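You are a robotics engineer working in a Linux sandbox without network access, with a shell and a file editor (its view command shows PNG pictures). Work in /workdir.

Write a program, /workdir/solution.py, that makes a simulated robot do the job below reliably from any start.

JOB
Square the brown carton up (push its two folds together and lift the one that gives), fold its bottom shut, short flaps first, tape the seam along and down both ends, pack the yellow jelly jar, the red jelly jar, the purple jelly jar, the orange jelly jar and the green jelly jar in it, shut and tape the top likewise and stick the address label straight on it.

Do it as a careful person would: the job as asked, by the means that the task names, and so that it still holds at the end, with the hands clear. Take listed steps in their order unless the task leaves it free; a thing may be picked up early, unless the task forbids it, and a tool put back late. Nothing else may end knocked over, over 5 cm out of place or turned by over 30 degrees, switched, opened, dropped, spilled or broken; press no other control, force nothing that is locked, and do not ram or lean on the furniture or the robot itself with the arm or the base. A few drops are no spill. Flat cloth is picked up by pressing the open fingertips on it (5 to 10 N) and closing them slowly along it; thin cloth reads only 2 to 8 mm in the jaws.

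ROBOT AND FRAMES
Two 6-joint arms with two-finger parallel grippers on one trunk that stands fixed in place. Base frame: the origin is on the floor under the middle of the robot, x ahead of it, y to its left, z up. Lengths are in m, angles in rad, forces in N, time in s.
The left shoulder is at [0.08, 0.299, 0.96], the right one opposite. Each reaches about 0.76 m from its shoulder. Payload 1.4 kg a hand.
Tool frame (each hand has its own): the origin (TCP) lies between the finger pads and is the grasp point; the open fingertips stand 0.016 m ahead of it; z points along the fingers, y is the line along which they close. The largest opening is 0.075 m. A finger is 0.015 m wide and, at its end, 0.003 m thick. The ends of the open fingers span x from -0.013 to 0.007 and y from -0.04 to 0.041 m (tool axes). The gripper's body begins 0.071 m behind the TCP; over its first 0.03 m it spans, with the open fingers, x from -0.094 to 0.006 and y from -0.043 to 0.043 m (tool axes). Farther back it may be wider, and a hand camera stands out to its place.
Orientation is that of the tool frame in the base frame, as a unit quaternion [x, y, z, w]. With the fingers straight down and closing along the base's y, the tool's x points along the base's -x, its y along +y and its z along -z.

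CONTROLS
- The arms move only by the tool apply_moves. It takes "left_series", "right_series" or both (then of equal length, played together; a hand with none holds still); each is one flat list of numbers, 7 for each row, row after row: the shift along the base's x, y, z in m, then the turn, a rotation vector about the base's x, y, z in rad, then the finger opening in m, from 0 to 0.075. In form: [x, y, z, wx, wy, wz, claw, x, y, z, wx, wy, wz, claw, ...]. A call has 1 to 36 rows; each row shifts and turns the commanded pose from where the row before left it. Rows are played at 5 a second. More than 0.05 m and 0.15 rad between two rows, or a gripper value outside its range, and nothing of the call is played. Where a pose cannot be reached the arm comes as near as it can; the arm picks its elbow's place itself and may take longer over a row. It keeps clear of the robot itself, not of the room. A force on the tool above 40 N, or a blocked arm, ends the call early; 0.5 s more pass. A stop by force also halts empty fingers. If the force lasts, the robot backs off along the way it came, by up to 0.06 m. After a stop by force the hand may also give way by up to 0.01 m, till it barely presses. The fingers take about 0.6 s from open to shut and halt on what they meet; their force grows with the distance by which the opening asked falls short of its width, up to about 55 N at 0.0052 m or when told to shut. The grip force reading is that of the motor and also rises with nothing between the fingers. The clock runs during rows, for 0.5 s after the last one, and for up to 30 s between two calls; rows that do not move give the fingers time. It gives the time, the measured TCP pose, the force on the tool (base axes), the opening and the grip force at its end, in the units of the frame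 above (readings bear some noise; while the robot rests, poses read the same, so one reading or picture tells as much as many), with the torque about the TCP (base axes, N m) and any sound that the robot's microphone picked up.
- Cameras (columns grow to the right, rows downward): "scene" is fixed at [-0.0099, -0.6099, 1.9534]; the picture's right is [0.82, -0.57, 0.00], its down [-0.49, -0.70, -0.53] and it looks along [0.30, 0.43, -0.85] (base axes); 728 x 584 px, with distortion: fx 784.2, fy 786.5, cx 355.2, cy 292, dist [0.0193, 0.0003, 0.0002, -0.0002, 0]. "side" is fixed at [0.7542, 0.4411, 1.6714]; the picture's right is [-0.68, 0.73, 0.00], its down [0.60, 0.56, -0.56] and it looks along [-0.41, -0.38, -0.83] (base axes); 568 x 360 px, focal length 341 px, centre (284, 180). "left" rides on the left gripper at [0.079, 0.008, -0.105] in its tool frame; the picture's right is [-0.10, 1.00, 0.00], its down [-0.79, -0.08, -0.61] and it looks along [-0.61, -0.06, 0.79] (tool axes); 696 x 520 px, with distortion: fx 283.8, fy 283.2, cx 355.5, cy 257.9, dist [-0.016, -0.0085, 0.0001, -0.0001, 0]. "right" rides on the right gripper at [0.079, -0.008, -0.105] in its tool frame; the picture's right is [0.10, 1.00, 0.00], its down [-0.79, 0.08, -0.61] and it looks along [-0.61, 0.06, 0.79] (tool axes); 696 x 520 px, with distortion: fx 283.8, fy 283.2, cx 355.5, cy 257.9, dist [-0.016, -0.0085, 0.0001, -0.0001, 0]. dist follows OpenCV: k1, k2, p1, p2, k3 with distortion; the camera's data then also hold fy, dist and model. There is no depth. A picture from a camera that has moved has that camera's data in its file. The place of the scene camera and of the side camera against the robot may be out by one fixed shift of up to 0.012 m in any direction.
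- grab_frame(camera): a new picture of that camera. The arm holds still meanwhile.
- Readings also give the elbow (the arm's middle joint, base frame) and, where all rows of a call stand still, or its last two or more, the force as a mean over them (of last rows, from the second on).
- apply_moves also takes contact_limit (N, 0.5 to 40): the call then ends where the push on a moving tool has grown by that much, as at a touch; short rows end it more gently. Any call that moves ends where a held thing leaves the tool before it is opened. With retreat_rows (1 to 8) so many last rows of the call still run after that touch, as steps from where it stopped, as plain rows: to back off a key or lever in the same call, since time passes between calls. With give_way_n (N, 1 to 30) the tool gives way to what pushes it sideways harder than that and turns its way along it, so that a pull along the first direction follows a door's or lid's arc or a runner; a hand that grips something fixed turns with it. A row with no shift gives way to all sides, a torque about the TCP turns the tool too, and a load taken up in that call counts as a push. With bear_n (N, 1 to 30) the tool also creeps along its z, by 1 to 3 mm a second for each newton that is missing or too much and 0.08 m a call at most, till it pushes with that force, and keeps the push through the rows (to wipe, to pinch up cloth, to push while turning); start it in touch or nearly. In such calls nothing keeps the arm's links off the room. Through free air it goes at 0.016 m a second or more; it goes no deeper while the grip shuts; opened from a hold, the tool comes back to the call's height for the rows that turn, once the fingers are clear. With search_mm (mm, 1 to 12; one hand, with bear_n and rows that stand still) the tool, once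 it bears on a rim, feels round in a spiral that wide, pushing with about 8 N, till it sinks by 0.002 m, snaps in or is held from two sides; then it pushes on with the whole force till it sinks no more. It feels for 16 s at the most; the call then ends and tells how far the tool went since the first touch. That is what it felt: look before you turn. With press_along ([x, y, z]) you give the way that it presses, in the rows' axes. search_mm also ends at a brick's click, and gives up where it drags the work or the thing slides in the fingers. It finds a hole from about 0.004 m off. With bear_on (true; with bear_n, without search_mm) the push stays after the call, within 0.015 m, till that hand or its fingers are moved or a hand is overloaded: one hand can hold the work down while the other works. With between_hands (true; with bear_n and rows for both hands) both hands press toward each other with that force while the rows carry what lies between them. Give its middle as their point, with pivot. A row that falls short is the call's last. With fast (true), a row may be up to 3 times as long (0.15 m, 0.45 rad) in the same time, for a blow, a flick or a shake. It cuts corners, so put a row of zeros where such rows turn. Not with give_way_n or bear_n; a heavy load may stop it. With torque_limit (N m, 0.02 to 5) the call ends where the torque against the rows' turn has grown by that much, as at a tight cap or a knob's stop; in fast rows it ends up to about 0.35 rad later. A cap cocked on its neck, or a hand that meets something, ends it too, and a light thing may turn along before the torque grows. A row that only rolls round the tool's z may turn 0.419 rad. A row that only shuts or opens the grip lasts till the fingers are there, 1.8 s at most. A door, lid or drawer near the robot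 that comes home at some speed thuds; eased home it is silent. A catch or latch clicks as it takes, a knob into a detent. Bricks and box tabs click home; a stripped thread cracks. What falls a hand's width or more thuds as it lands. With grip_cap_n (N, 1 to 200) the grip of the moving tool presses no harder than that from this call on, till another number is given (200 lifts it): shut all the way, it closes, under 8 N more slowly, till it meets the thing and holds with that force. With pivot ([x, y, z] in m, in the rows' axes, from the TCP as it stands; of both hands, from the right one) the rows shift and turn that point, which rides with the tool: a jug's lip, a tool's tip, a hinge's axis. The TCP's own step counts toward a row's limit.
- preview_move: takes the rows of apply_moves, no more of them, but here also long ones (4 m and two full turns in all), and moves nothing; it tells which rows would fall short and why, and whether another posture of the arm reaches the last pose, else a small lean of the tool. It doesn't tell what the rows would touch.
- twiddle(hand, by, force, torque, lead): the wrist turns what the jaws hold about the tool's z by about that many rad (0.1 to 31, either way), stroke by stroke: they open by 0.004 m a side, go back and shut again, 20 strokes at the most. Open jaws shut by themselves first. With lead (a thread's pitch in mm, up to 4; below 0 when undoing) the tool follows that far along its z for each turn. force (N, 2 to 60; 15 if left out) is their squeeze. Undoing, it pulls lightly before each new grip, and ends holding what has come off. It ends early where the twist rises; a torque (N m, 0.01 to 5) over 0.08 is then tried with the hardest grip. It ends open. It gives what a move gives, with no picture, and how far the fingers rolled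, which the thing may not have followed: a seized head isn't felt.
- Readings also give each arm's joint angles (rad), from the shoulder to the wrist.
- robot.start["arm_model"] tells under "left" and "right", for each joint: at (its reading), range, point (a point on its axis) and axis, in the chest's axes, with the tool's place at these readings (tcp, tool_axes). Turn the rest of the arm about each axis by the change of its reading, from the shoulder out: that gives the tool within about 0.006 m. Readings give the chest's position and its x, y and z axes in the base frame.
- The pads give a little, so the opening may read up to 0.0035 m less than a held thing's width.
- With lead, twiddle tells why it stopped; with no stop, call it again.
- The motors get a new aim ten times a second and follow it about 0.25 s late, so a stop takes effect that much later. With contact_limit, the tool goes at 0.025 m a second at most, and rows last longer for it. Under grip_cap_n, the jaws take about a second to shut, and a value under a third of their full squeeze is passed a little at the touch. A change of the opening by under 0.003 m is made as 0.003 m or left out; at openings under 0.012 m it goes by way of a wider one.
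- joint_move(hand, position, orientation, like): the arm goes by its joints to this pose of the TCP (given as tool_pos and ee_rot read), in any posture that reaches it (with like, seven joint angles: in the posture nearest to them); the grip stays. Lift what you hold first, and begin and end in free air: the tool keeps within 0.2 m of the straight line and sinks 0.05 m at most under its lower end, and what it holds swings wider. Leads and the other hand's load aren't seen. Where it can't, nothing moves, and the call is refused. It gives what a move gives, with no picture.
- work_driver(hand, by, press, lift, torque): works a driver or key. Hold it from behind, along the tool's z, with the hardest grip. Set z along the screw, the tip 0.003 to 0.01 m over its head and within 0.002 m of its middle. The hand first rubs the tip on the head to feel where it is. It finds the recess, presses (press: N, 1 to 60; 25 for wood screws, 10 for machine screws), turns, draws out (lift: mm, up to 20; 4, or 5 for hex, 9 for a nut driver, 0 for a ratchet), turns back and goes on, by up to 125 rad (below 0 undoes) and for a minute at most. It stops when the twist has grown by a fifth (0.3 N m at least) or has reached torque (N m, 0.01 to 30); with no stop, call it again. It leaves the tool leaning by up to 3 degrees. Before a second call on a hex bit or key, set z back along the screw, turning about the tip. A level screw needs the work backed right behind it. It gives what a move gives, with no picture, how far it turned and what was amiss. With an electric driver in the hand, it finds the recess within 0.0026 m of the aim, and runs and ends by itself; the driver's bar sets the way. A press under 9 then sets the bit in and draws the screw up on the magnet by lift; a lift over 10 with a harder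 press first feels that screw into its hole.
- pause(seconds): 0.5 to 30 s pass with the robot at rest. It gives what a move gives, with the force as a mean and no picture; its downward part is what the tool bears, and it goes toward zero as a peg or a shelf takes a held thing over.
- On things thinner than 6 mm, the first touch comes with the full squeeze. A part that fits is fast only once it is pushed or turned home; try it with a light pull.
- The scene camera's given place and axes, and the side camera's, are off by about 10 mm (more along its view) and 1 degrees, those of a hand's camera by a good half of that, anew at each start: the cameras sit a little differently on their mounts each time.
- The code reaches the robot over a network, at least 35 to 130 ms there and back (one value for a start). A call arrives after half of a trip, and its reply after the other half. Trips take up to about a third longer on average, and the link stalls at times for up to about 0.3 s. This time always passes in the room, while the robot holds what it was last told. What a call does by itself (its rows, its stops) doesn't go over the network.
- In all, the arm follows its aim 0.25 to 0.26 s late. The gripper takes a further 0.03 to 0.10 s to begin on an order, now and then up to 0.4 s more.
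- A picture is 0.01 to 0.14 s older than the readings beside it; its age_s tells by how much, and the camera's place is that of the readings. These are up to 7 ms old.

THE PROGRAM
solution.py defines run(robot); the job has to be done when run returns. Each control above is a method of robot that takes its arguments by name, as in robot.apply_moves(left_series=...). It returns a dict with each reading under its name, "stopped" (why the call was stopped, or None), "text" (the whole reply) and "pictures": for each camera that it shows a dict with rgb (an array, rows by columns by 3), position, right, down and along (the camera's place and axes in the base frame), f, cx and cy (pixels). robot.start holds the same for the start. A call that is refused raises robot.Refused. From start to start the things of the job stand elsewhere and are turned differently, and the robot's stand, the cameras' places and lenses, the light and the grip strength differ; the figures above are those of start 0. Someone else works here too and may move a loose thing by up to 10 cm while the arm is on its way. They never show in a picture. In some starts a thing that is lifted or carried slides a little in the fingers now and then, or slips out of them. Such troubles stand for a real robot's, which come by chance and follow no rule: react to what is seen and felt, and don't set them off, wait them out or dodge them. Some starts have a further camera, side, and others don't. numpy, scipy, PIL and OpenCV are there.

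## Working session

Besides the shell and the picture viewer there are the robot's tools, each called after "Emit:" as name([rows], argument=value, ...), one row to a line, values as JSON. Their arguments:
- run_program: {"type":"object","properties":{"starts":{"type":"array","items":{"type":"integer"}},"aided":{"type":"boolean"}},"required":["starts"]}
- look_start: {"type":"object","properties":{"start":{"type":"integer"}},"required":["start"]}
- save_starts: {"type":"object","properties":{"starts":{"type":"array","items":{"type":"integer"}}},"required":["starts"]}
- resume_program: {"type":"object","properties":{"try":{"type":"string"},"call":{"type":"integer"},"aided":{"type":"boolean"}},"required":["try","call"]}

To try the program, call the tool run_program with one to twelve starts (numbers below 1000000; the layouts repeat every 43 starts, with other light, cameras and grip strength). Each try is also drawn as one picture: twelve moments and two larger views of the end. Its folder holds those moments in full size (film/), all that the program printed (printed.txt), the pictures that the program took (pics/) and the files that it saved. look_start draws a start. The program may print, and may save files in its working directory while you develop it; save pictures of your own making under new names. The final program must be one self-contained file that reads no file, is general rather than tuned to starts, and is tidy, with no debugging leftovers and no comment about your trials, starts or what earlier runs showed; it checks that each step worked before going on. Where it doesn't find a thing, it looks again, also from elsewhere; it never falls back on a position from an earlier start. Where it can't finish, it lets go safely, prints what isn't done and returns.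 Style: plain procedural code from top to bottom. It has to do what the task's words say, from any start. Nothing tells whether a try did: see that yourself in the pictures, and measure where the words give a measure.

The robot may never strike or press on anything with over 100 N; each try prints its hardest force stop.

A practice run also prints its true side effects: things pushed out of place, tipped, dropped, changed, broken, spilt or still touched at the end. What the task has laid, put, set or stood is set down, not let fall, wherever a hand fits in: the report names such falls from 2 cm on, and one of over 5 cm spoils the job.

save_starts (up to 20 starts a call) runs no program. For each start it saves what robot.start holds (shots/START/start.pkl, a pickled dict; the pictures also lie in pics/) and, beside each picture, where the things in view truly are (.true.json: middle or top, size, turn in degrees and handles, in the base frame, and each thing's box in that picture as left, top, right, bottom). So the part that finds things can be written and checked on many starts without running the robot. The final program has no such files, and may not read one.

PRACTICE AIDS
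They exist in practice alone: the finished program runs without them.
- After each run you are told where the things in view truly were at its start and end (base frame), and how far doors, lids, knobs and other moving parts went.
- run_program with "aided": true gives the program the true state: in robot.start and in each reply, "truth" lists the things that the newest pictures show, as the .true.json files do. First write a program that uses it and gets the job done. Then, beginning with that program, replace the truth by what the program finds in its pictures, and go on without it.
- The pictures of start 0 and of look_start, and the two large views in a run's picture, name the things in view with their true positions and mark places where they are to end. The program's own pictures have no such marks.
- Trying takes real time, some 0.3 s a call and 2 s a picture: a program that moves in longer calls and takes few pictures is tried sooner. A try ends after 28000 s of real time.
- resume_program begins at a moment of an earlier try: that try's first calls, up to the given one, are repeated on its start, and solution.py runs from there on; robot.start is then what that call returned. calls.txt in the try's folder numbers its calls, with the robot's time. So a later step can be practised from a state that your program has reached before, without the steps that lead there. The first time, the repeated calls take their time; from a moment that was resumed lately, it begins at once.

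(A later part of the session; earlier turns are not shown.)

```bash
cd /workdir && cat src/j_close.py src/k_carry.py src/m_turn.py
```

```text
# ---------------------------------------------------------------- folding the flaps shut

LEFT_FLAP, RIGHT_FLAP, NEAR_FLAP, FAR_FLAP = range(4)
CREASE_MOMENT, FLAP_REST = (0.31, 0.31, 0.46, 0.46), 50
ACROSS_FLAT, ACROSS_WIDE = pointing(90, 33, 90), pointing(90, 25)
NEAR_TOUCH = 0.06, 0.0, pointing(75, 35, 90)
NEAR_CORNER, STRADDLE, ROOF_FORCE, WEDGED = 0.036, -0.028, 16, 87.5


def at(u, w, z, R, claw=0.0, push=(0, 0, 0)):
    return on(S.box, (u, w, z), R, claw, push)


def on_flap(flap, angle, r, along, R, claw=0.0, press=0.0, off=0.0):
    """Fingertips on the outside of a flap that stands at this angle, r from its crease; of open jaws, the outer one."""
    out, a, R = (-EX, EX, -EY, EY)[flap], rad(angle), R(angle) if callable(R) else R
    crease = out * HALF_LENGTH - CARD * EZ + along * EY if flap < NEAR_FLAP else out * HALF_WIDTH + along * EX
    face, lies = out * np.cos(a) + EZ * np.sin(a), EZ * np.cos(a) - out * np.sin(a)
    inward = -R[:, 1] * np.sign(R[:, 1] @ out) * claw / 2
    return at(*crease + r * lies + (0.005 + off) * face + inward, R, claw, -press * face)


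def endwise(angle):
    """The right hand's axes on its flap: flatter than the flap's normal, so that the soft wrist gives way toward the flap's edge."""
    return pointing(188, np.interp(angle, (15, 100), (82, 55)))


def set_flap(flap, angle):
    expect(flaps=np.where(np.arange(4) == flap, angle, S.box.flaps))


def braced(hand, path):
    """The hand's path, and one on which the other hand stays and takes up its level push."""
    p, R, claw, push = S.aim[OTHER[hand]]
    if not busy(OTHER[hand]):
        return {hand: path}
    against = [np.r_[w[3][:2], 0, np.cross(w[0] - p, w[3][:3]) * EZ * holds_flap(OTHER[hand])] for w in path]
    return {hand: path, OTHER[hand]: [(p, R, claw, push * (0, 0, 1, 1, 1, 0) - a) for a in against]}


def fold(hand, flap, *touch, end=90, hold=0, halfway=None):
    """The fingertips follow a flap round its crease; they may then press it down to hold the carton."""
    start = S.box.flaps[flap]
    moment, ramp = (CREASE_MOMENT[flap], 15) if start < 10 else (0.85 * CREASE_MOMENT[flap], 35)
    move(hand, on_flap(flap, start, *touch, off=0.012), on_flap(flap, start, *touch, off=-0.002), speed=0.06)
    way = [on_flap(flap, a, *touch, press=moment / touch[0] * np.clip((a - start) / ramp, 0, 1)) for a in np.linspace(start, end, 9)[1:]]
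    for k in (0, 2, 4, 6):
        if halfway and k == 4:
            halfway()
        move_both(braced(hand, way[k:k + 2]), speed=0.04)
        if np.linalg.norm(where(hand)[0] - S.aim[hand][0]) > 0.035:
            raise Trouble("a flap did not fold")
    if hold:
        push_with(hand, -hold * EZ)
        settle(hand, within=0.004, most=4)
    note("fold", flap, tip_in(S.box, hand) * 1000, tsum())
    set_flap(flap, end)


def unfold(hand, flap, *touch):
    """Lets the flap spring up, and stops clear of it."""
    S.trim[hand] = np.zeros(6)
    move(hand, on_flap(flap, FLAP_REST, *touch, off=0.015), speed=0.06)
    set_flap(flap, FLAP_REST)


def square_up():
    """While the right hand holds the far wall, the left one pushes the left flap round till the corners are square."""
    def pusher(skew, off, press):
        a = rad(skew)
        out = vec(-np.sin(a), np.cos(a), 0)
        return on(squared, vec(-HALF_LENGTH - NEAR_CORNER * np.cos(a), HALF_WIDTH - NEAR_CORNER * np.sin(a), 0.058) + off * out, ACROSS_FLAT, 0.0, -press * out)

    skew = S.box.skew
    squared = frame(S.box.middle + S.box.axes @ (HALF_WIDTH * vec(np.cos(rad(skew)), np.sin(rad(skew)) - 1, 0)), S.box.axes)
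    travel(LEFT, pusher(skew, 0.04, 0))
    move(LEFT, pusher(skew, 0.006, 0), pusher((skew + 85) / 2, 0.006, 2), pusher(85, 0.006, 2), speed=0.05)
    expect(x=squared.middle[0], y=squared.middle[1], skew=90)


def pinch_flap(hand, flap, u, r, R, outward=0):
    """Takes a long flap between the jaws, r from its crease, and holds it as it stands or some degrees farther out."""
    def grip(angle, claw):
        side, skew = (1 if flap == FAR_FLAP else -1), rad(S.box.skew)
        crease, bent = vec(u + side * HALF_WIDTH * np.cos(skew), side * (HALF_WIDTH * np.sin(skew) + CARD / 2), 0), rot_x(side * rad(angle))
        return at(*crease + bent @ (r * EZ + R @ TIP), bent @ R, claw)

    for _ in range(3):
        angle = S.box.flaps[flap] - outward
        travel(hand, backed(grip(angle, 0.04), 0.05))
        move(hand, grip(angle, 0.04), speed=0.08)
        settle(hand, within=0.003)
        close(hand)
        if holds_flap(hand):
            return
        let_go_of_flap(hand)
        see_carton(0.01, 4, 3, 6)
    raise Trouble("a flap was missed")


def let_go_of_flap(hand):
    ease(hand)
    move(hand, *[pose(hand, claw=0.02)] * 3)
    shift(hand, -0.07 * S.aim[hand][1][:, 2], speed=0.08)


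def bend_left_flap():
    """The right hand holds the far flap meanwhile."""
    fold(LEFT, LEFT_FLAP, 0.06, HALF_WIDTH - NEAR_CORNER, ACROSS_FLAT, end=100)
    unfold(LEFT, LEFT_FLAP, 0.055, 0.02, ACROSS_FLAT)
    shift(LEFT, 0.05 * EZ)
    see_carton(0.008, 3, 2, (8, 3, 3, 3))


def hold_near_flap():
    pinch_flap(LEFT, NEAR_FLAP, -0.05, 0.066, pointing(90, 4, -90), 5)


def change_holding_hand():
    hold_near_flap()
    let_go_of_flap(RIGHT)
    see_carton(0.005, 2, 2, (5, 3, 3, 3))


def fold_right_flap():
    """The left hand holds the near flap meanwhile; the right one ends holding the flap down close to its crease."""
    touch = 0.062, NEAR_CORNER - HALF_WIDTH, endwise
    travel(RIGHT, on_flap(RIGHT_FLAP, S.box.flaps[RIGHT_FLAP], *touch, off=0.025))
    fold(RIGHT, RIGHT_FLAP, *touch, end=100)
    touch = 0.04, 0.005, pointing(188, 68)
    unfold(RIGHT, RIGHT_FLAP, *touch)
    fold(RIGHT, RIGHT_FLAP, *touch, end=100)
    expect(skew=WEDGED)


def straddle_short_flaps():
    """The left hand folds its flap and slides on till it has one short flap under each finger."""
    let_go_of_flap(LEFT)
    touch = 0.058, STRADDLE, rot_y(-rad(10)) @ ACROSS_WIDE, WIDE
    travel(LEFT, on_flap(LEFT_FLAP, FLAP_REST, *touch, off=0.025))
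    see_carton(0.005, 2, 1, (6, 4, 2, 2))
    fold(LEFT, LEFT_FLAP, *touch, end=92)
    move(LEFT, at(-0.004, STRADDLE, 0.003, touch[2], WIDE, (0, 0, -3.5)), speed=0.02)
    move(LEFT, at(-0.002, STRADDLE, -0.005, ACROSS_WIDE, WIDE, (0, 0, -5)), speed=0.02)
    settle(LEFT, within=0.002, most=2)
    ease(RIGHT)
    move(RIGHT, at(0.11, 0, 0.02, pointing(188, 68)), at(0.15, 0.02, 0.06, pointing(180, 68), 0.04), speed=0.07)
    expect(flaps=[95, 95, *S.box.flaps[2:]])
    see_carton(0.005, 2, 0, (2, 2, 2, 2))


def turn_far_flap(angle):
    """The right hand, which grips the far flap, bends it about its crease."""
    (p, R), crease, u = where(RIGHT), S.box.middle + HALF_WIDTH * S.box.axes[:, 1], S.box.axes[:, 0]
    push, by = S.aim[RIGHT][3] * (1, 1, 0, 0, 0, 1) + np.r_[-2 * EZ, 0.35 * u], angle - S.box.flaps[FAR_FLAP]
    for a in np.linspace(0, rad(by), 2 + int(abs(by) / 22))[1:]:
        move(RIGHT, (crease + turn(u * a) @ (p - crease), turn(u * a) @ R, 0.0, push), speed=0.04)
        if not holds_flap(RIGHT) or np.linalg.norm(miss(RIGHT)[:3]) > 0.018:
            raise Trouble("the far flap is jammed")
    set_flap(FAR_FLAP, angle)


def fold_near_flap(halfway=None):
    travel(LEFT, on_flap(NEAR_FLAP, S.box.flaps[NEAR_FLAP], *NEAR_TOUCH, off=0.025))
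    fold(LEFT, NEAR_FLAP, *NEAR_TOUCH, hold=15, halfway=halfway)


def bend_long_flaps():
    """The far flap keeps the short ones down till the near one is over them, and then makes way for it."""
    pinch_flap(RIGHT, FAR_FLAP, 0.088, 0.052, pointing(180, 70 if S.box.under < 45 else 57))
    turn_far_flap(56)
    ease(LEFT)
    move(LEFT, *[at(0, STRADDLE - w, z, ACROSS_WIDE, WIDE) for w, z in ((0, 0.01), (0.02, 0.05), (0.04, 0.1))], speed=0.06)
    fold_near_flap(lambda: turn_far_flap(42))
    let_go_of_flap(RIGHT)
    expect(flaps=[90, 90, 90, 27])
    see_carton(0.005, 2, 0, (0, 0, 3, 6))


def shut_far_flap():
    touch = 0.058, 0.07, pointing(205, 50)
    travel(RIGHT, on_flap(FAR_FLAP, S.box.flaps[FAR_FLAP], *touch, off=0.025))
    fold(RIGHT, FAR_FLAP, *touch, hold=14)


def shut_near_flap():
    """The left hand ends holding both long flaps down near the left end, and the right one lets go."""
    touch = 0.056, -0.065, pointing(90, 8, -90), 0.036
    travel(LEFT, on_flap(NEAR_FLAP, S.box.flaps[NEAR_FLAP], *touch, off=0.025))
    see_carton(0.005, 2, 0, (0, 0, 6, 3))
    fold(LEFT, NEAR_FLAP, *touch, hold=ROOF_FORCE)
    ease(RIGHT)
    shift(RIGHT, S.box.axes @ (0.04, 0.02, 0.06), speed=0.06)
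    see_carton(0.005, 2, 0, (0, 0, 3, 3))
    if min(S.box.flaps[2:]) < 75:
        raise Trouble("the long flaps are not down")


# ---------------------------------------------------------------- carrying things

GUN_NOSE = balls((-0.035, 0.02, 0, 0.028), (0, 0, 0.015, 0.013), (0, 0, -0.015, 0.013), (-0.005, 0.045, 0, 0.026))
GUN_BALLS = np.vstack([GUN_NOSE, balls(*[(x, 0.0335, 0, 0.017) for x in (-0.275, -0.25, -0.225, -0.2, -0.175)]),
                       np.c_[circle(ROLL, 0.028, 6)[0], [0.028] * 6]])
BODIES = {GUN: (GUN_BALLS, 3.7, vec(-0.114, 0.044, 0)), LABEL: (balls(), 0.0, 0 * EZ),
          **{name: (balls((0, 0, 0.024, 0.025), (0, 0, 0.042, 0.025)), 1.2, 0.03 * EZ) for name in JARS}}


def hold(hand, name, p, R):
    """Notes how a thing lies in the hand."""
    place, axes = where(hand)
    S.grip[hand] = grip = SimpleNamespace(name=name, p=(p - place) @ axes, R=axes.T @ R)
    shape, weight, middle = BODIES[name]
    S.held[hand], S.load[hand] = placed(shape, grip.p, grip.R), (weight, grip.p + grip.R @ middle)
    S.things.pop(name, None)


def unhold(hand):
    S.grip[hand], S.held[hand], S.load[hand] = None, balls(), NO_LOAD


def held_pose(hand):
    p, R = where(hand)
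    return p + R @ S.grip[hand].p, R @ S.grip[hand].R


def bring(hand, p, R, push=0 * EZ):
    """The waypoint that puts the held thing at this pose, where it pushes with its origin."""
    axes = R @ S.grip[hand].R.T
    place = p - axes @ S.grip[hand].p
    return place, axes, S.aim[hand][2], np.r_[push, np.cross(p - place - axes @ TIP, push)]


def seek(name):
    found = find_thing(look_around(), name)
    if not found:
        raise Trouble(f"the {name} is not to be seen")
    S.things[name] = found


def see_thing(name, hand):
    """Looks at a thing from close by; tells if it is where it was thought to be."""
    old = S.things.pop(name)
    found = find_thing([look(hand), look(SCENE)], name, old)
    if not found:
        seek(name)
        return False
    S.things[name] = found
    note("thing", name, herr(name, found.p, found.R))
    return np.linalg.norm(found.p - old.p) + 0.15 * np.linalg.norm(rotvec(found.R @ old.R.T)) < 0.015


def approach(hand, name, grip_on, back):
    """Brings the open hand before a thing, which may have been moved meanwhile, and gives the pose for gripping it."""
    if name not in S.things:
        seek(name)
    for _ in range(4):
        travel(hand, backed(grip_on(S.things[name]), back))
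        if see_thing(name, hand):
            S.taken_from[name] = S.things[name]
            return grip_on(S.things[name])
    raise Trouble(f"the {name} does not keep its place")


def close(hand):
    move(hand, *[pose(hand, claw=0.0)] * 3)


def set_down(hand, p, R, claw):
    """Lowers the held thing till it stands, and opens the hand."""
    move(hand, bring(hand, p + 0.012 * EZ, R), speed=0.08)
    settle(hand, within=0.002, most=4)
    move(hand, bring(hand, p - 0.002 * EZ, R), speed=0.03)
    note("down", miss(hand)[:3] * 1000, force(hand), herr(S.grip[hand].name, *held_pose(hand)))
    S.things[S.grip[hand].name] = thing(S.grip[hand].name, p, R)
    unhold(hand)
    move(hand, *[S.aim[hand]] * 2, *[pose(hand, claw=claw)] * 3)


# ---------------------------------------------------------------- turning the carton over

SQUEEZE = 7


def squeezing(centre, axes, gap=0.0, press=0.0):
    """Both hands' fingertips on the middles of the end walls of a carton that is placed like this."""
    waypoints = {}
    for hand, lean, spin in ((LEFT, 80, 0), (RIGHT, 76, 270)):
        out, along = END[hand] * EX, vec(0, np.sin(rad(lean)), -np.cos(rad(lean)))
        R = tool_axes(along * np.cos(rad(40)) - out * np.sin(rad(40)), -out) @ rot_z(rad(spin))
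        waypoints[hand] = on(frame(centre, axes), out * (HALF_LENGTH + CARD + 0.003 + gap), R, 0.0, -press * out)
    return waypoints


def tip_over():
    """Takes the carton between both hands and lays it down with its open end toward the robot."""
    def tipped(pitch, x, y, height, yaw, gap=0.0, press=SQUEEZE):
        return squeezing(vec(x, y, S.table + height), rot_z(rad(yaw)) @ rot_x(-rad(pitch)), gap, press)

    for hand, goal in squeezing(body(S.box) + 0.03 * EZ, S.box.axes, 0.04).items():
        travel(hand, goal)
    see_carton(0.005, 2)
    centre, axes, yaw = body(S.box), S.box.axes, S.box.yaw
    together(squeezing(centre, axes, 0.02), speed=0.1)
    settle(*HANDS)
    together(squeezing(centre, axes), *[squeezing(centre, axes, 0, SQUEEZE)] * 2, speed=0.04)
    x, y = 0.435, choose((0, -0.015, -0.03), lambda side: min(
        spare(h, [w], thing_boxes()) for h, w in tipped(90, 0.435, side, 0.078, -90, 0.02).items()), 0.3)[0]
    together(tipped(0, *centre[:2], 0.18, yaw), tipped(22, 0.44, 0.02, 0.2, (yaw - 100) / 2), tipped(45, 0.44, y / 2, 0.2, -100),
             tipped(68, 0.43, y, 0.19, -92), tipped(90, x, y, 0.15, -90), tipped(90, x, y, 0.078, -90), speed=0.06)
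    together(*[tipped(90, x, y, z, -90, gap, 0) for z, gap in ((0.078, 0), (0.078, 0.02), (0.16, 0.04))], speed=0.05)
    S.box = carton(x - WALL / 2, y, S.table, -90, 90, [0] * 4, LYING, 90)
    rest(*HANDS)
    see_carton(0.012, 6)
```

```bash
cd /workdir && cat src/l_tape.py src/p_job.py
```

```text
# ---------------------------------------------------------------- taping

GUN_GRIPS = {RIGHT: (vec(-0.196, 0.0335, 0.003), pointing(0, 30)), LEFT: (vec(-0.239, 0.0335, 0.005), tool_axes(rot_y(rad(10)) @ EZ, EX))}
HANDOVER_AXES = rot_z(rad(8)) @ rot_y(rad(5)) @ rot_x(rad(90))
HANDOVER = vec(0.39, -0.03, 1.07) - HANDOVER_AXES @ (-0.22, 0.0335, 0), HANDOVER_AXES
ROLLER, LEG, TAPE_FORCE, DROOP = 0.012, 0.042, 5.5, 2.5
TOP, HOLDING_FORCE, STEADYING = CARD + ROLLER, 11, pointing(180, 40)
END, LEAN = {RIGHT: 1.0, LEFT: -1.0}, {RIGHT: 28, LEFT: 23}


def gun_grip(hand, p, R, claw):
    return p + R @ GUN_GRIPS[hand][0], R @ GUN_GRIPS[hand][1], claw, NO_PUSH


def holds_gun(hand):
    return holds(hand, 0.015, 0.03)


def hold_gun(hand, p, R, droop=0.0):
    """The pads turn the handle flush with them; held level, the gun then droops between them."""
    place, axes = where(hand)
    gripped = (place - p) @ R * (1, 0, 1) + HANDLE[0] * EY
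    R = turn(np.cross(R[:, 1], axes[:, 1] * np.sign(R[:, 1] @ axes[:, 1]))) @ R @ rot_y(rad(droop))
    hold(hand, GUN, place - R @ gripped, R)


def take_gun():
    goal = approach(RIGHT, GUN, lambda gun: gun_grip(RIGHT, gun.p, gun.R, 0.055), 0.06)
    gun = S.things[GUN]
    move(RIGHT, backed(goal, 0.04), goal, speed=0.06)
    settle(RIGHT)
    close(RIGHT)
    if not holds_gun(RIGHT):
        raise Trouble("the tape gun was missed")
    hold_gun(RIGHT, gun.p, gun.R, DROOP)
    move(RIGHT, bring(RIGHT, gun.p + 0.02 * EZ, gun.R), bring(RIGHT, gun.p + 0.09 * EZ, gun.R), speed=0.1)


def put_gun_back():
    if S.grip[LEFT]:
        hand_over(LEFT)
        rest(LEFT)
    p, R = S.taken_from[GUN].p, S.taken_from[GUN].R
    hold_gun(RIGHT, *held_pose(RIGHT), DROOP)
    travel(RIGHT, bring(RIGHT, p + 0.07 * EZ, R))
    set_down(RIGHT, p, R, 0.05)
    move(RIGHT, backed(S.aim[RIGHT], 0.07), speed=0.1)


def hand_over(giver):
    taker = OTHER[giver]
    travel(giver, bring(giver, *HANDOVER))
    travel(taker, backed(gun_grip(taker, *HANDOVER, 0.06), 0.07))
    p, R = held_pose(giver)
    move(taker, gun_grip(taker, p, R, 0.06), speed=0.08)
    settle(taker)
    close(taker)
    if not holds_gun(taker):
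        raise Trouble("the tape gun was missed")
    hold_gun(taker, *held_pose(giver))
    unhold(giver)
    move_both({taker: [S.aim[taker]] * 5, giver: [S.aim[giver]] * 2 + [pose(giver, claw=0.06)] * 3})
    move(giver, backed(S.aim[giver], 0.08), speed=0.1)


def gun_on_seam(hand, along, z, w=0.0, lean=0):
    """The roller on the seam, at this distance from the middle toward the hand's end; the handle leans back by lean more than usual."""
    out, a = END[hand] * EX, rad(LEAN[hand] + lean)
    ahead = -(out * np.sin(a) + EZ * np.cos(a))
    axes = np.column_stack([ahead, np.cross(np.cross(out, EZ), ahead), np.cross(out, EZ)])
    return S.box.middle + S.box.axes @ (along * out + (0, w, z)), S.box.axes @ axes


def roller(hand, along, z, w=0.0, push=(0, 0), lean=0):
    return bring(hand, *gun_on_seam(hand, along, z, w, lean), S.box.axes @ (push[0] * END[hand], 0, push[1]))


def roll(hand, *path, speed=0.04):
    """Rolls while the other hand keeps the carton from sliding; tells if tape was heard coming off."""
    move_both(braced(hand, path), speed)
    if not holds_gun(hand):
        raise Trouble("the tape gun slipped")
    note("roll", ((held_pose(hand)[0] - S.box.middle) @ S.box.axes * 1000).round(), herr(GUN, *held_pose(hand)), terr(S.box), S.reply.get("heard", ""))
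    return "rip" in str(S.reply.get("heard"))


def tape_end_wall(hand):
    """Lays tape up the end wall; tells the roller's place across the seam at which it took."""
    wall = HALF_LENGTH + CARD + ROLLER
    for w in (0, -0.007, 0.007, -0.014, 0.014):
        move(hand, roller(hand, wall + 0.012, -LEG, w), speed=0.06)
        settle(hand, within=0.001, most=4)
        roll(hand, roller(hand, wall - 0.006, -LEG, w), speed=0.03)
        started = roll(hand, *[roller(hand, wall, z, w, (-TAPE_FORCE, 0)) for z in (-LEG, -LEG + 0.012)], speed=0.02)
        if started:
            roll(hand, *[roller(hand, wall, z, w, (-f, 0)) for z, f in ((-0.014, TAPE_FORCE), (-0.006, 3), (-0.003, 0))], speed=0.025)
            return w
        roll(hand, roller(hand, wall + 0.012, -LEG + 0.012, w))
    raise Trouble("the tape did not stick")


def run_along(hand, w, *places):
    """Presses tape on the seam up to each of the places; tells for each if tape came off."""
    return [roll(hand, roller(hand, along, TOP - 0.003, w, (0, -TAPE_FORCE), 3), speed=0.03) for along in places]


def begin_strip(hand):
    """Up the end wall, over the edge and onto the seam; tells the roller's place across it."""
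    w = tape_end_wall(hand)
    roll(hand, *[roller(hand, *place, w) for place in ((0.128, 0.012), (0.116, 0.027), (0.094, 0.027), (0.094, TOP - 0.008))], speed=0.05)
    run_along(hand, w, 0.094, 0.076)
    return w


def end_strip(hand, w, stop):
    """Along the seam to stop; lifting the gun back then cuts the tape."""
    laid = run_along(hand, w, *np.linspace(0.076, stop, 4)[1:])
    roll(hand, roller(hand, stop, TOP - 0.003, w, (0, -2), 12), roller(hand, stop, TOP + 0.015, w, lean=16), speed=0.03)
    roll(hand, roller(hand, stop + 0.02, 0.06, w, lean=14), roller(hand, stop + 0.05, 0.12, w, lean=12), speed=0.08)
    if not any(laid):
        raise Trouble("the tape did not stick along the seam")


def hover(hand):
    travel(hand, roller(hand, 0.16, 0.0))
    move(hand, roller(hand, 0.15, -LEG), speed=0.1)


def steady(u):
    """The right hand's open fingertips, on both sides of the seam, keep the carton in place."""
    move(RIGHT, at(u, 0, 0.014, STEADYING, 0.04), at(u, 0, 0.001, STEADYING, 0.04), speed=0.06)
    push_with(RIGHT, -HOLDING_FORCE * EZ)


def lift_off(hand):
    ease(hand)
    shift(hand, 0.06 * EZ, speed=0.08)


def push_carton(place, inward, middle, yaw):
    """The left fingertips push the shut carton at a place on a wall, and keep to it on the way to the new pose."""
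    def pusher(share, off, up=0.0, press=0):
        base = frame(*blend(start, (middle, rot_z(rad(yaw))), share))
        return on(base, place - (0.004 + off) * inward + up * EZ, ACROSS_FLAT, 0.0, press * inward)

    start = S.box.middle, S.box.axes
    travel(LEFT, pusher(0, 0.02, 0.04))
    move(LEFT, pusher(0, 0.012), pusher(0, 0), *[pusher(share, 0, 0, 2) for share in np.linspace(0.15, 1, 6)], speed=0.04)
    move(LEFT, pusher(1, 0.015), pusher(1, 0.02, 0.08), speed=0.08)
    expect(x=middle[0], y=middle[1], yaw=yaw)
    rest(LEFT)
    see_carton(0.012, 6)


def make_room():
    """Pushes the carton to the right if the feeder leaves the gun no room at its left end."""
    for _ in range(2):
        if room_for(placed(GUN_NOSE, *gun_on_seam(LEFT, 0.15, -LEG))) < 0.01 and S.box.middle[1] > -0.05:
            note("room")
            push_carton(vec(-HALF_LENGTH - CARD, -0.055, -0.018), EX, S.box.middle + (0.005, -0.055, 0), S.box.yaw)


def tape_right_half():
    """The left hand holds the flaps down meanwhile."""
    take_gun()
    hover(RIGHT)
    see_carton(0.003, 1)
    end_strip(RIGHT, begin_strip(RIGHT), 0.012)


def tape_left_half():
    """The left hand lays a strip from its end till it overlaps the first one; the right hand keeps the carton in place."""
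    if not S.grip[RIGHT]:
        take_gun()
    travel(RIGHT, bring(RIGHT, *HANDOVER))
    make_room()
    hand_over(RIGHT)
    hover(LEFT)
    travel(RIGHT, at(0.025, 0, 0.05, STEADYING, 0.04))
    see_carton(0.005, 2)
    steady(0.025)
    w = begin_strip(LEFT)
    ease(RIGHT)
    shift(RIGHT, 0.014 * EZ)
    steady(0.088)
    end_strip(LEFT, w, -0.048)


def look_at_top():
    """Pictures of the shut carton from above and from both sides."""
    rest(RIGHT)
    travel(LEFT, at(0, 0, 0.12, pointing(90, 15), WIDE))
    views = [look(LEFT)]
    rest(LEFT)
    see_carton(0.005, 2, 0, (0, 0, 8, 8))
    return views + S.views


def tape_missing(views, hand):
    """Whether a place on this hand's half of the seam, or on its end wall, is seen to be no more vivid than the card beside it."""
    places = [(u, CARD + 0.001) for u in np.arange(0, 0.101, 0.02)] + [(HALF_LENGTH + CARD + 0.001, -z) for z in (0.012, 0.03)]
    points = np.array([[(END[hand] * u, w, z) for w in (-0.045, -0.01, 0.01, 0.045)] for u, z in places]) @ S.box.axes.T + S.box.middle
    most = np.full(len(places), np.nan)
    for view in views:
        pixels, shown = project(view, points)
        shown &= ~hidden(points.reshape(-1, 3), view["place"], S.box.boxes).reshape(shown.shape)
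        colours = sample(view["smooth"], pixels)
        vivid = 1 - colours.min(2) / (colours.max(2) + 1)
        clear = shown.all(1) & (np.linalg.norm(pixels[:, 0] - pixels[:, 3], axis=1) > 25)
        most = np.fmax(most, np.where(clear, vivid[:, 1:3].mean(1) - vivid[:, ::3].mean(1), np.nan))
    note("tape", hand, (most * 100).round())
    return (most < 0.05).any()


# ---------------------------------------------------------------- after a trouble

def back_off(hand):
    """Takes the hand off the work; it lets go of all but a thing that it carries."""
    if S.grip[hand] and not (holds_gun(hand) or holds_jar(hand) or S.grip[hand].name == LABEL):
        unhold(hand)
    ease(hand)
    if not S.grip[hand] and holds(hand, -1, 1):
        move(hand, *[pose(hand, claw=opening(hand) + 0.015)] * 3)
    p, R = where(hand)
    inside = S.box and S.box.stance == STANDING and (abs(tip_in(S.box, hand)[:2]) < (HALF_LENGTH, HALF_WIDTH)).all()
    if inside or S.grip[hand]:
        shift(hand, max(0.08, S.box.middle[2] + 0.13 - p[2]) * EZ, speed=0.08)
    else:
        shift(hand, 0.06 * unit(EZ - 2 * R[:, 2]), speed=0.08)


def put_back(hand):
    if S.grip[hand].name == GUN:
        put_gun_back()
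    elif S.grip[hand].name in JARS:
        stand_jar(hand, S.taken_from[S.grip[hand].name].p)


def withdraw():
    """Empties the hands and takes them out of the way, as far as that can be done."""
    for hand in HANDS:
        with suppress(Trouble):
            back_off(hand)
    for hand in sorted(HANDS, key=lambda h: bool(S.grip[h])):
        with suppress(Trouble):
            if S.grip[hand]:
                put_back(hand)
            rest(hand)


def persist(step, *arguments):
    """Does a step; after a trouble it takes the hands away, looks at the carton again and tries anew."""
    for attempt in range(5):
        try:
            if attempt and S.box:
                see_carton(0.015, 6, 8 * (S.box.skew > 10), 22 * (S.box.stance == STANDING))
            return step(*arguments)
        except (Trouble, ValueError) as trouble:
            print(f"{step.__name__.replace('_', ' ')}: {trouble}")
            withdraw()
    raise Trouble("a step failed again and again")


# ---------------------------------------------------------------- the job

def square_carton():
    if S.box.skew < 25:
        clear_the_way()
        open_up()
    if S.box.stance == LYING:
        stand_up()


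def fold_short_flaps():
    if not holds_flap(RIGHT):
        pinch_flap(RIGHT, FAR_FLAP, 0.025, FLAP - 0.017, pointing(180, 40))
    if S.box.skew < 80:
        square_up()
    else:
        travel(LEFT, on_flap(LEFT_FLAP, S.box.flaps[LEFT_FLAP], 0.06, HALF_WIDTH - NEAR_CORNER, ACROSS_FLAT, off=0.03))
        see_carton(0.005, 2)
    bend_left_flap()
    change_holding_hand()
    fold_right_flap()
    straddle_short_flaps()


def fold_shut():
    """Goes on from wherever the flaps stand."""
    if S.box.flaps[FAR_FLAP] < 20:
        fold_short_flaps()
        bend_long_flaps()
    elif S.box.flaps[NEAR_FLAP] < 40:
        hold_near_flap()
    shut_far_flap()
    if holds_flap(LEFT):
        let_go_of_flap(LEFT)
        fold_near_flap()
    if busy(LEFT):
        unfold(LEFT, NEAR_FLAP, *NEAR_TOUCH)
    shut_near_flap()


def shut_and_tape():
    if RIGHT in S.untaped:
        fold_shut()
        tape_right_half()
        S.untaped.remove(RIGHT)
        lift_off(LEFT)
        rest(LEFT)
    if LEFT in S.untaped:
        tape_left_half()
        S.untaped.remove(LEFT)
        lift_off(RIGHT)
        rest(RIGHT)
    if GUN not in S.things:
        put_gun_back()
    views = look_at_top()
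    S.untaped = {hand for hand in HANDS if min(S.box.flaps[2:]) < 78 or tape_missing(views, hand)}
    if S.untaped:
        raise Trouble("the tape does not cover the seam")


def turn_over():
    if S.box.under < 45:
        tip_over()
    if S.box.stance == LYING:
        stand_up()
        let_go_of_flap(RIGHT)
    S.untaped = set(HANDS)
    expect(flaps=[0] * 4, skew=90)
    rest(RIGHT)


def stick_label():
    if not S.grip[LEFT]:
        turn_for_label()
        take_label()
    lay_label()


STEPS = [("finding the things", survey), ("squaring the carton up", square_carton), ("shutting and taping the bottom", shut_and_tape),
         ("turning the carton over", turn_over), *[(f"packing the {name} jar", pack_jar, name) for name in JARS],
         ("shutting and taping the top", shut_and_tape), ("sticking the label on", stick_label)]


def run(robot):
    begin(robot)
    for done, (title, *step) in enumerate(STEPS):
        note("STEP", done, title)
        try:
            persist(*step)
        except Trouble:
            print("Not done: " + ", ".join(title for title, *_ in STEPS[done:]))
            return
    print("The carton is packed, taped and labelled.")
```

```bash
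cd /workdir && cat src/n_jars.py src/o_label.py dev/lib.py dev/sol.sh
```

```text
# ---------------------------------------------------------------- the jars

# For each hand, the places in the carton that it can fill: u, w, and the hand's heading and tilt there.
SLOTS = {LEFT: [(-0.075, -0.014, 0, -12), (0.075, -0.014, 180, -12), (0.0, -0.016, 0, -6)],
         RIGHT: [(0.039, 0.042, -100, -12), (-0.039, 0.042, -90, -12), (0.0, -0.042, 75, -12)]}
PACKING_TILT, FLOOR, TIGHT = -12, 2 * CARD, -0.5


def jar_grip(p, heading, tilt, claw=0.07):
    """From above the fingers hold the lid; from the side they reach farther round the jar."""
    R, height, short = pointing(heading, tilt), np.interp(tilt, (20, 60), (0.057, 0.047)), np.interp(tilt, (15, 45), (0.008, 0))
    return p + height * EZ - short * R[:, 2] + 0.003 * R[:, 0], R, claw, NO_PUSH


def jar_heading(hand, name, p, tilt):
    """The hand's heading for a jar that stands at p, and how well it fits."""
    outward = np.degrees(np.arctan2(*(p - ARM_BASE[hand])[1::-1]))
    boxes = thing_boxes(name) + carton_boxes()

    return choose([outward + a * s for a in (0, 20, 40, 60, 75, 90, 100, 108) for s in (1, -1)],
                  lambda heading: spare(hand, [jar_grip(p, heading, tilt)], boxes, back=0.05), 0.7)


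def holds_jar(hand):
    return holds(hand, 0.04, 0.053)


def take_jar(hand, name, tilt):
    def grip_on(jar):
        heading, fit = jar_heading(hand, name, jar.p, tilt)
        if fit < TIGHT:
            raise Trouble(f"the {name} jar cannot be gripped")
        return jar_grip(jar.p, heading, tilt)

    goal = approach(hand, name, grip_on, 0.07)
    move(hand, backed(goal, 0.03), speed=0.1)
    settle(hand, within=0.003)
    move(hand, goal, speed=0.06)
    settle(hand)
    close(hand)
    if not holds_jar(hand):
        raise Trouble(f"the {name} jar was missed")
    (place, R), p, axes = where(hand), S.things[name].p, goal[1] @ pointing(0, tilt).T
    hold(hand, name, p + axes[:, 1] * (axes[:, 1] @ (place - p)), axes)
    move(hand, *[bring(hand, held_pose(hand)[0] + z * EZ, axes) for z in (0.02, 0.06, 0.1)], speed=0.12)


def carry_jar(hand, p, R):
    travel(hand, bring(hand, p, R))
    if not holds_jar(hand):
        raise Trouble("a jar slipped out of the hand")


def stand_jar(hand, spot):
    """Sets the jar down on the table."""
    tilt = np.degrees(np.arctan2(S.grip[hand].R[2, 0], -S.grip[hand].R[2, 2]))
    R = rot_z(rad(jar_heading(hand, S.grip[hand].name, spot, tilt)[0]))
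    carry_jar(hand, spot + 0.1 * EZ, R)
    set_down(hand, spot, R, 0.07)
    move(hand, backed(S.aim[hand], 0.07), speed=0.1)


def hands_for(name):
    return sorted(HANDS, key=lambda hand: -SIDE[hand] * S.things[name].p[1])


def in_the_way(p):
    """Whether a jar there hinders opening the carton or turning it over."""
    swept = [box for skew in (2, OVERBEND) for box in lying(ground(S.box), skew).boxes] if S.box.skew < 10 else []
    return (p[0] < 0.58 and -0.23 < p[1] < 0.3) or (p[0] < 0.63 and abs(p[1]) < 0.2) or gaps(balls((*p + 0.03 * EZ, JAR_RADIUS)), swept)[0] < 0.03


def parking(hand, name):
    """The hand's tilt for moving the jar, a spot for it, and how well both fit."""
    def room(spot):
        return gaps(balls((*spot + 0.03 * EZ, JAR_RADIUS)), boxes)[0]

    p, boxes = S.things[name].p, thing_boxes(name) + carton_boxes()
    tilt, fit = choose(range(0, 60, 4), lambda t: jar_heading(hand, name, p, t)[1], 0.7)
    spots = [vec(x, y * SIDE[hand], S.table) for x in (0.37, 0.395, 0.42, 0.445) for y in np.arange(0.25, 0.58, 0.02)]
    spots = sorted((s for s in spots if room(s) > 0.015 and not in_the_way(s)), key=lambda s: 0.1 * np.linalg.norm(s - p) - min(room(s), 0.05))
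    spot, fit_there = choose(spots * int(fit > TIGHT), lambda s: min(jar_heading(hand, name, s, t)[1] for t in (tilt, PACKING_TILT)), 0.7)
    return tilt, spot, min(fit, fit_there)


def park_jar(name):
    """Stands the jar where it is out of the way and can be gripped for packing."""
    hand, fit = choose(hands_for(name), lambda h: parking(h, name)[2], 0.5)
    if fit < TIGHT:
        raise Trouble(f"the {name} jar cannot be moved")
    tilt, spot, _ = parking(hand, name)
    note("park", name, hand, tilt, spot, fit)
    take_jar(hand, name, tilt)
    stand_jar(hand, spot)
    rest(hand)


def packing_hand(name):
    """The hand that can grip the jar for packing and has a slot left, or None."""
    for hand in hands_for(name):
        if len(S.packed[hand]) < 3 and jar_heading(hand, name, S.things[name].p, PACKING_TILT)[1] > 0.5:
            return hand
    return None


def clear_the_way():
    for name in sorted(JARS, key=lambda n: S.things[n].p[0]):
        if in_the_way(S.things[name].p) or not packing_hand(name):
            park_jar(name)


def pack_jar(name):
    """Lowers the jar into the carton, over the middle at first and then into its slot."""
    def over_slot(height, inward):
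        place = vec(u, w, height - WALL - CARD) - inward * unit((u, 2 * w, 0))
        return S.box.middle + S.box.axes @ place, S.box.axes @ rot_z(rad(heading))

    if name not in S.things:
        seek(name)
    if not packing_hand(name):
        park_jar(name)
    hand = packing_hand(name)
    u, w, heading, tilt = SLOTS[hand][len(S.packed[hand])]
    take_jar(hand, name, tilt)
    carry_jar(hand, *over_slot(0.2, 0.02))
    see_carton(0.005, 2)
    way = [reachable(hand, bring(hand, *over_slot(*step))) for step in ((0.2, 0.02), (0.15, 0.02), (0.11, 0.015), (0.085, 0.005), (0.05, 0.002))]
    for stretch in (way[:2], way[2:4], way[4:]):
        move(hand, *stretch, speed=0.08)
        settle(hand, within=0.003, most=3)
        note("in", miss(hand)[:3] * 1000, herr(name, *held_pose(hand)), terr(S.box))
        if not holds_jar(hand) or np.linalg.norm(miss(hand)[:3]) > 0.012:
            raise Trouble(f"the {name} jar does not go in")
    set_down(hand, *over_slot(FLOOR, 0), 0.056)
    S.packed[hand].append(name)
    del S.things[name]
    move(hand, *[(p, R, 0.056, NO_PUSH) for p, R, _, _ in way[::-1][:-1]], speed=0.12)
    rest(hand)


# ---------------------------------------------------------------- the label

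LABEL_YAW, LABEL_LANE, FAR_END, FREE_LENGTH = -166, -0.027, -0.057, 0.1


def turn_for_label():
    """Pushes the near wall by its left end, so that the carton turns till the left hand can lay the label along it."""
    see_carton(0.005, 2)
    for _ in range(3):
        pivot = S.box.middle + 0.085 * S.box.axes[:, 0]
        if S.box.yaw > LABEL_YAW + 9:
            push_carton(vec(-0.085, -HALF_WIDTH - CARD, -0.03), EY, pivot + rot_z(rad(LABEL_YAW - S.box.yaw)) @ (S.box.middle - pivot), LABEL_YAW)


def whiteness(views, p, R):
    """How much of the label's shape looks white there."""
    return colour_layer(views, p + patch(-0.045, 0.045, -0.03, 0.03)[None] @ R.T, "white").mean()


def label_grip(label):
    """Open jaws over and under the end that stands out from the feeder."""
    def at_tilt(tilt):
        return on(frame(label.p, label.R), (0.014 - LABEL_HALF[0], 0, 0), pointing(0, tilt, -90), 0.03)

    return at_tilt(choose((62, 56, 68, 50), lambda tilt: spare(LEFT, [at_tilt(tilt)], back=0.08))[0])


def take_label():
    goal = approach(LEFT, LABEL, label_grip, 0.08)
    label = S.things[LABEL]
    move(LEFT, (goal[0] - 0.03 * label.R[:, 0], *goal[1:]), speed=0.06)
    settle(LEFT)
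    move(LEFT, goal, speed=0.04)
    settle(LEFT)
    close(LEFT)
    move(LEFT, *[pose(LEFT, goal[0] + label.R @ by) for by in ((-0.01, 0, 0.015), (-0.03, 0, 0.055), (-0.05, 0, 0.115))], speed=0.035)
    travel(LEFT, laying(34, 0.05))
    if whiteness([look(camera) for camera in CAMERAS], label.p, label.R) > 0.35:
        raise Trouble("the label stayed on the feeder")
    hold(LEFT, LABEL, *where(LEFT))
    S.things["feeder"] = label


def laying(slope, up=0.0):
    """The left hand, which holds the label at this slope with its far end on the carton."""
    a = rad(slope)
    return at(FAR_END + FREE_LENGTH * np.cos(a), LABEL_LANE, 0.004 + up + FREE_LENGTH * np.sin(a), pointing(180, 68, -90))


def lay_label():
    """The left hand lays the label down from its far end; the right one holds it there while the left draws off, then wipes it on."""
    def wiper(along, up=0.0, press=0):
        return at(FAR_END + along, LABEL_LANE, 0.006 + up, R, 0.0, (0, 0, -press))

    see_carton(0.004, 1)
    travel(LEFT, laying(34, 0.03), speed=0.1)
    settle(LEFT)
    move(LEFT, *[laying(slope) for slope in (34, 25, 15, 6)], speed=0.04)
    settle(LEFT)
    R, _ = choose([pointing(h, t, r) for t in (35, 25, 45) for h in (230, 215, 245) for r in (0, 90, -90)],
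                  lambda R: spare(RIGHT, [at(FAR_END + s, LABEL_LANE, z, R) for s, z in ((0.02, 0.04), (0.05, 0.006))], (), other_arm(RIGHT)))
    note("wiper", _, [(t.get("centre"), t.get("yaw"), t.get("tilt")) for t in truth(LABEL)])
    travel(RIGHT, wiper(0.015, 0.04))
    settle(RIGHT)
    move(RIGHT, wiper(0.015), wiper(0.015, 0, 6), wiper(0.05, 0, 6), wiper(0.05, 0, 11), speed=0.04)
    unhold(LEFT)
    move(LEFT, *[pose(LEFT, claw=0.012)] * 3)
    back, place = S.box.axes[:, 0], S.aim[LEFT][0]
    move(LEFT, pose(LEFT, place + 0.035 * back), pose(LEFT, place + 0.04 * back + 0.04 * EZ), speed=0.03)
    rest(LEFT)
    move(RIGHT, wiper(0.05, 0, 5), wiper(0.108, 0, 5), wiper(0.108), wiper(0.108, 0.05), speed=0.04)
    views = look_at_top()
    note("label", truth(LABEL), [t.get("yaw") for t in truth("brown carton")])
    if whiteness(views[:1], S.box.middle + S.box.axes @ (0, LABEL_LANE, CARD), S.box.axes) < 0.4:
        raise Trouble("the label is not on the carton")
# dev harness: production parts + logging, resume, cached calibration
import inspect,glob,os,json,pickle,sys,hashlib,time
for _f in sorted(glob.glob('/workdir/src/*.py')): exec(compile(open(_f).read(),_f,'exec'))
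from PIL import Image
np.set_printoptions(precision=3,suppress=True,linewidth=200)
L,R_=LEFT,RIGHT
class D: n=0; hist={}; tag=''; quiet=False
def log(*a):
    with open('log.txt','a') as f: print(*a,file=f)
def truth(name): return [t for t in S.reply.get('truth',[]) if t['name']==name]
def t2m(p): return S.t2m[0]@vec(*p)+S.t2m[1]
def tsum():
    o={''.join(w[0] for w in t['name'].split()[2:4]):t['now'] for t in S.reply.get('truth',[]) if 'now' in t}
    return ' '.join(f'{k}{v:.0f}' for k,v in sorted(o.items()) if k not in('bw','lw') and (abs(v)>2 or k=='rw'))
def cerr(b):
    "model minus truth: middle (mm, carton axes), yaw, skew, true tilt"
    t=truth('brown carton')
    if not t or not hasattr(S,'t2m') or 'centre' not in t[0]: return None
    c=t2m(t[0]['centre']); k=min((6,9),key=lambda k:np.linalg.norm(b.boxes[k][0]-c))
    w={x['name'].split()[2]:x['now'] for x in S.reply['truth'] if x['name'].endswith(' wall')}
    sk=w.get('right',w.get('left',180-w.get('back',180-b.skew))); sk=sk if k==6 and (b.skew-90)*(sk-90)>-50 or b.skew<60 else 180-sk if b.under>45 else sk
    dy=(b.yaw-t[0]['yaw']-np.degrees(rotvec(S.t2m[0])[2])+90)%180-90; A=rot_z(-rad(dy))@b.axes
    mid=c+(1 if k==6 else -1)*A@vec(HALF_WIDTH*np.cos(rad(sk)),HALF_WIDTH*np.sin(rad(sk))+CARD/2,0)+A[:,2]*WALL/2
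    return np.r_[(b.middle-mid)@b.axes*1000,dy,b.skew-sk,t[0]['tilt']]
def terr(b):
    e=cerr(b)
    return '' if e is None else f"err{e[:3].round().astype(int)} y{e[3]:.1f} s{e[4]:.0f} t{e[5]:.0f}".replace('[ ','[')
def herr(name,p,R):
    "model minus truth (mm, thing axes)"
    if not hasattr(S,'t2m'): return ''
    f=lambda x:str((x*1000).round().astype(int)).replace('[ ','[')
    if name==GUN:
        t=truth('red tape gun')
        if not t or 'handles' not in t[0]: return ''
        a,b=(vec(-.1383,.0499,0)-(t2m(t[0]['centre'])-p)@R),(vec(-.232,.033,0)-(t2m(t[0]['handles'][0])-p)@R)
        return 'h'+f(b)+'r'+f(b+(a-b)*2.5)
    t=truth('address label' if name==LABEL else 'jelly jar'); c=p+R@vec(0,0,0.0325*(name!=LABEL))
    return f(min(((c-t2m(x['centre']))@R for x in t if 'centre' in x),key=np.linalg.norm,default=0*EZ))
def snap():
    D.hist[D.n]=pickle.dumps({k:v for k,v in vars(S).items() if k not in('robot','reply','views')})
    with open('hist.pkl','ab') as f: pickle.dump((D.n,D.hist[D.n]),f)
_call,_play,_look,_anchor=call,play,look,anchor
def call(name,**a):
    if name=='grab_frame' and S.swaying: call('pause',seconds=0.5)
    snap(); r=_call(name,**a); D.n+=1
    if name=='grab_frame':
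        p=r['pictures'][a['camera']]; os.makedirs('my',exist_ok=True); Image.fromarray(p['rgb']).save(f"my/{D.n:03d}_{a['camera']}.png")
    return r
def show(hs,tag=''):
    r=S.reply; out=f"#{D.n} [{r['time_s']:.0f}] {tag} "
    for h in hs:
        p,R=where(h); c,Rc=S.aim[h][:2]
        out+=f"{h[0].upper()}{p} e{((p-c)*1000).round().astype(int)} r{np.degrees(np.linalg.norm(rotvec(R@Rc.T))):.0f} F{np.round(force(h)).astype(int)} o{opening(h)*1000:.0f} g{r[h+'_gripper_force']:.0f} "
    if r['stopped']: out+=' STOP '+str(r['stopped'])[:80]
    for k in r:
        if 'reach' in k or 'leant' in k or 'sound' in k or 'hear' in k: out+=f' {k[:60] if 'leant' in k else k[:24]}:{str(r[k])[:90]}'
    log(' '.join(out.split()).replace('[ ','['))
def caller(): return [f.function for f in inspect.stack(0)[2:] if f.function not in('move','move_both','push_with','shift','steer','<listcomp>')][0][:12]
def play(rows):
    try: _play(rows)
    finally:
        pickle.dump((D.n,S.command,{k:v for k,v in S.reply.items() if k!='pictures'},caller()),open('replies.pkl','ab'))
        if not D.quiet or S.reply['stopped'] or any('reach' in k or 'leant' in k for k in S.reply): show(rows,caller())
def note(*a): log(f'{D.n}:',' '.join(' '.join(str(x.round(1) if isinstance(x,np.ndarray) and abs(x).max()>1 else x) for x in a).split()).replace('np.float64',''))
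def look(hand,picture=None):
    v=_look(hand,picture)
    v['file']=os.path.abspath(f'my/{D.n:03d}_{hand}')
    if picture is None: pickle.dump({k:x for k,x in v.items() if k not in('rgb','smooth','free')},open(f"my/{D.n:03d}_{hand}.pkl",'wb'))
    return v
grab=look
def revive(V):
    S.held=getattr(S,'held',{h:balls() for h in HANDS})
    for i,v in enumerate(V):
        v['smooth']=cv2.GaussianBlur(v['rgb'].astype(np.float32),(0,0),0.7); v.setdefault('claw',0.075)
        if 'other arm' in v: v['arms']=v['other arm']
        if 'arms' not in v:
            o=V[i^1] if len(V)==20 else None; v['arms']=arm_balls(o['hand'],o['joints']+S.errors[o['hand']][:6],0.075) if o else balls()
        v['free']=free_pixels(v)
    return V
def lean(V): return [{k:x for k,x in v.items() if k not in('smooth','free')} for v in V]
_follow=follow_carton
def follow_carton(views,box,*spread):
    t0=time.time(); b,sc=_follow(views,box,*spread)
    pickle.dump(([v['file'] for v in views],box,spread,b,S.reply.get('truth',[]),getattr(S,'t2m',None)),open(f'my/{D.n:03d}_track.pkl','wb'))
    note(f'see {sc:.2f} ({b.middle[0]:.3f},{b.middle[1]:.3f}) t{(b.table-S.table)*1000:.0f} y{b.yaw:.0f} s{b.skew:.0f}',b.flaps.round().astype(int),'|',terr(b),tsum())
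    return b,sc
_calibrate=calibrate
def calibrate():
    f=S.cache
    if os.path.exists(f) and type(S.robot).__name__=='Fake':
        e,S.doubt,S.points,V=pickle.load(open(f,'rb')); S.errors.update(e); S.aim={h:(*where(h),WIDE,NO_PUSH) for h in HANDS}; return revive(V)
    V=_calibrate(); pickle.dump((S.errors,S.doubt,S.points,lean(V)),open('survey.pkl','wb')); return V
def init(robot,src=None,n=None):
    begin(robot); D.n=0; D.hist={}; D.quiet=True
    if src:
        src=glob.glob(f'/workdir/runs/{src}*')[0]; f=open(src+'/hist.pkl','rb')
        try:
            while 1: k,v=pickle.load(f); D.hist[k]=v
        except EOFError: pass
        with open('hist.pkl','wb') as g:
            for k in D.hist:
                if k<n: pickle.dump((k,D.hist[k]),g)
        vars(S).update(pickle.loads(D.hist[n])); S.trim={h:v.copy() for h,v in S.trim.items()}; D.n=n; S.grip=getattr(S,'grip',{h:None for h in HANDS}); return
    fresh(robot); survey()
def fresh(robot):
    key=hashlib.md5(repr([robot.start['left_tool_pos'],robot.start['right_tool_pos'],robot.start['pictures']['left']['f']]).encode()).hexdigest()[:8]
    S.cache=f'/workdir/cache/{key}.pkl'; log(os.getcwd(),key)
_survey=survey
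def survey():
    T0=S.robot.start.get('truth',[]); n0=note; sc=[]; globals()['note']=lambda *a:sc.append(a[1])
    try: _survey()
    finally: globals()['note']=n0; note('survey',*sc,np.degrees(S.errors[LEFT][:6]).round().astype(int),np.degrees(S.errors[RIGHT][:6]).round().astype(int))
    P=np.array([t['centre'] for t in T0 if t['name'] in('jelly jar','address label') and 'centre' in t])
    if len(P)>2:
        M=np.array([t.p+EZ*0.032*(n!=LABEL) for n,t in S.things.items() if n!=GUN]); Q=M[cdist(P,M).argmin(1)]
        a,b=P-P.mean(0),Q-Q.mean(0); A=rot_z(np.arctan2(np.cross(a,b)[:,2].sum(),(a*b)[:,:2].sum())); S.t2m=(A,Q.mean(0)-A@P.mean(0)); note('t2m resid',(np.linalg.norm(P@A.T+S.t2m[1]-Q,axis=1)*1000).round())
STEPS[0]=(STEPS[0][0],survey)
def print(*a,**k):
    import builtins,traceback
    if not k and sys._getframe(1).f_code.co_filename.startswith('/workdir/src'):
        e=sys.exc_info(); log(f'{D.n}: TROUBLE' if e[1] else f'{D.n}:',*a,' < '.join(f'{f.name}:{f.lineno}' for f in traceback.extract_tb(e[2])[::-1]) if e[1] else '')
    builtins.print(*a,**k)
def job(robot,first=0,last=99):
    if first==0: begin(robot); D.n=0; D.hist={}; D.quiet=True; fresh(robot)
    for k,(title,*step) in list(enumerate(STEPS))[first:last]: note('STEP',k,title,round(S.reply['time_s']),round(time.time()-T00)); persist(*step)
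    note('ALL DONE')
T00=time.time()
def tip(p,R,off=(0,0,0.016)): return np.array(p)-R@np.array(off)
T=0.7345
def main(f):
    def run(robot):
        try: f(robot)
        except BaseException:
            import traceback; e=sys.exc_info(); log('FAIL',repr(e[1])[:300],' < '.join(f'{f.name}:{f.lineno}' for f in traceback.extract_tb(e[2])[::-1]))
        finally: snap(); log('end',D.n,round(S.reply['time_s']))
    return run
def why(hand,ws,boxes=(),others=balls()):
    "per waypoint: reserve(joint) and least gaps in mm (ball index)"
    o=[]
    for w in ws:
        q,st=motor_angles(hand,*w[:2]); m=np.minimum(q-JOINT_LOW,JOINT_HIGH-q); g=pose_balls(hand,w); s=f'r{reserve(hand,*w[:2]):.2f}j{m.argmin() if m.min()<8*st else "S"}'
        for n,a in (('T',([slab(S.table)],balls())),('R',(ROBOT_BOXES,balls())),('B',(boxes,balls())),('O',([],others))):
            d=gaps(g,*a)
            if d.min()<0.02: k=(d/np.minimum(0.4*g[:,3],0.01)).argmin(); s+=f' {n}{d[k]*1000:.0f}#{k}'
        o.append(s)
    return ' | '.join(o)
#!/bin/bash
# sol.sh 'body lines' : writes a dev solution.py
{ echo "import sys; sys.path.insert(0,'/workdir/dev')"; echo "from lib import *"; echo "@main"; echo "def run(robot):"; echo "$1" | sed 's/^/    /'; } > /workdir/solution.py
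```

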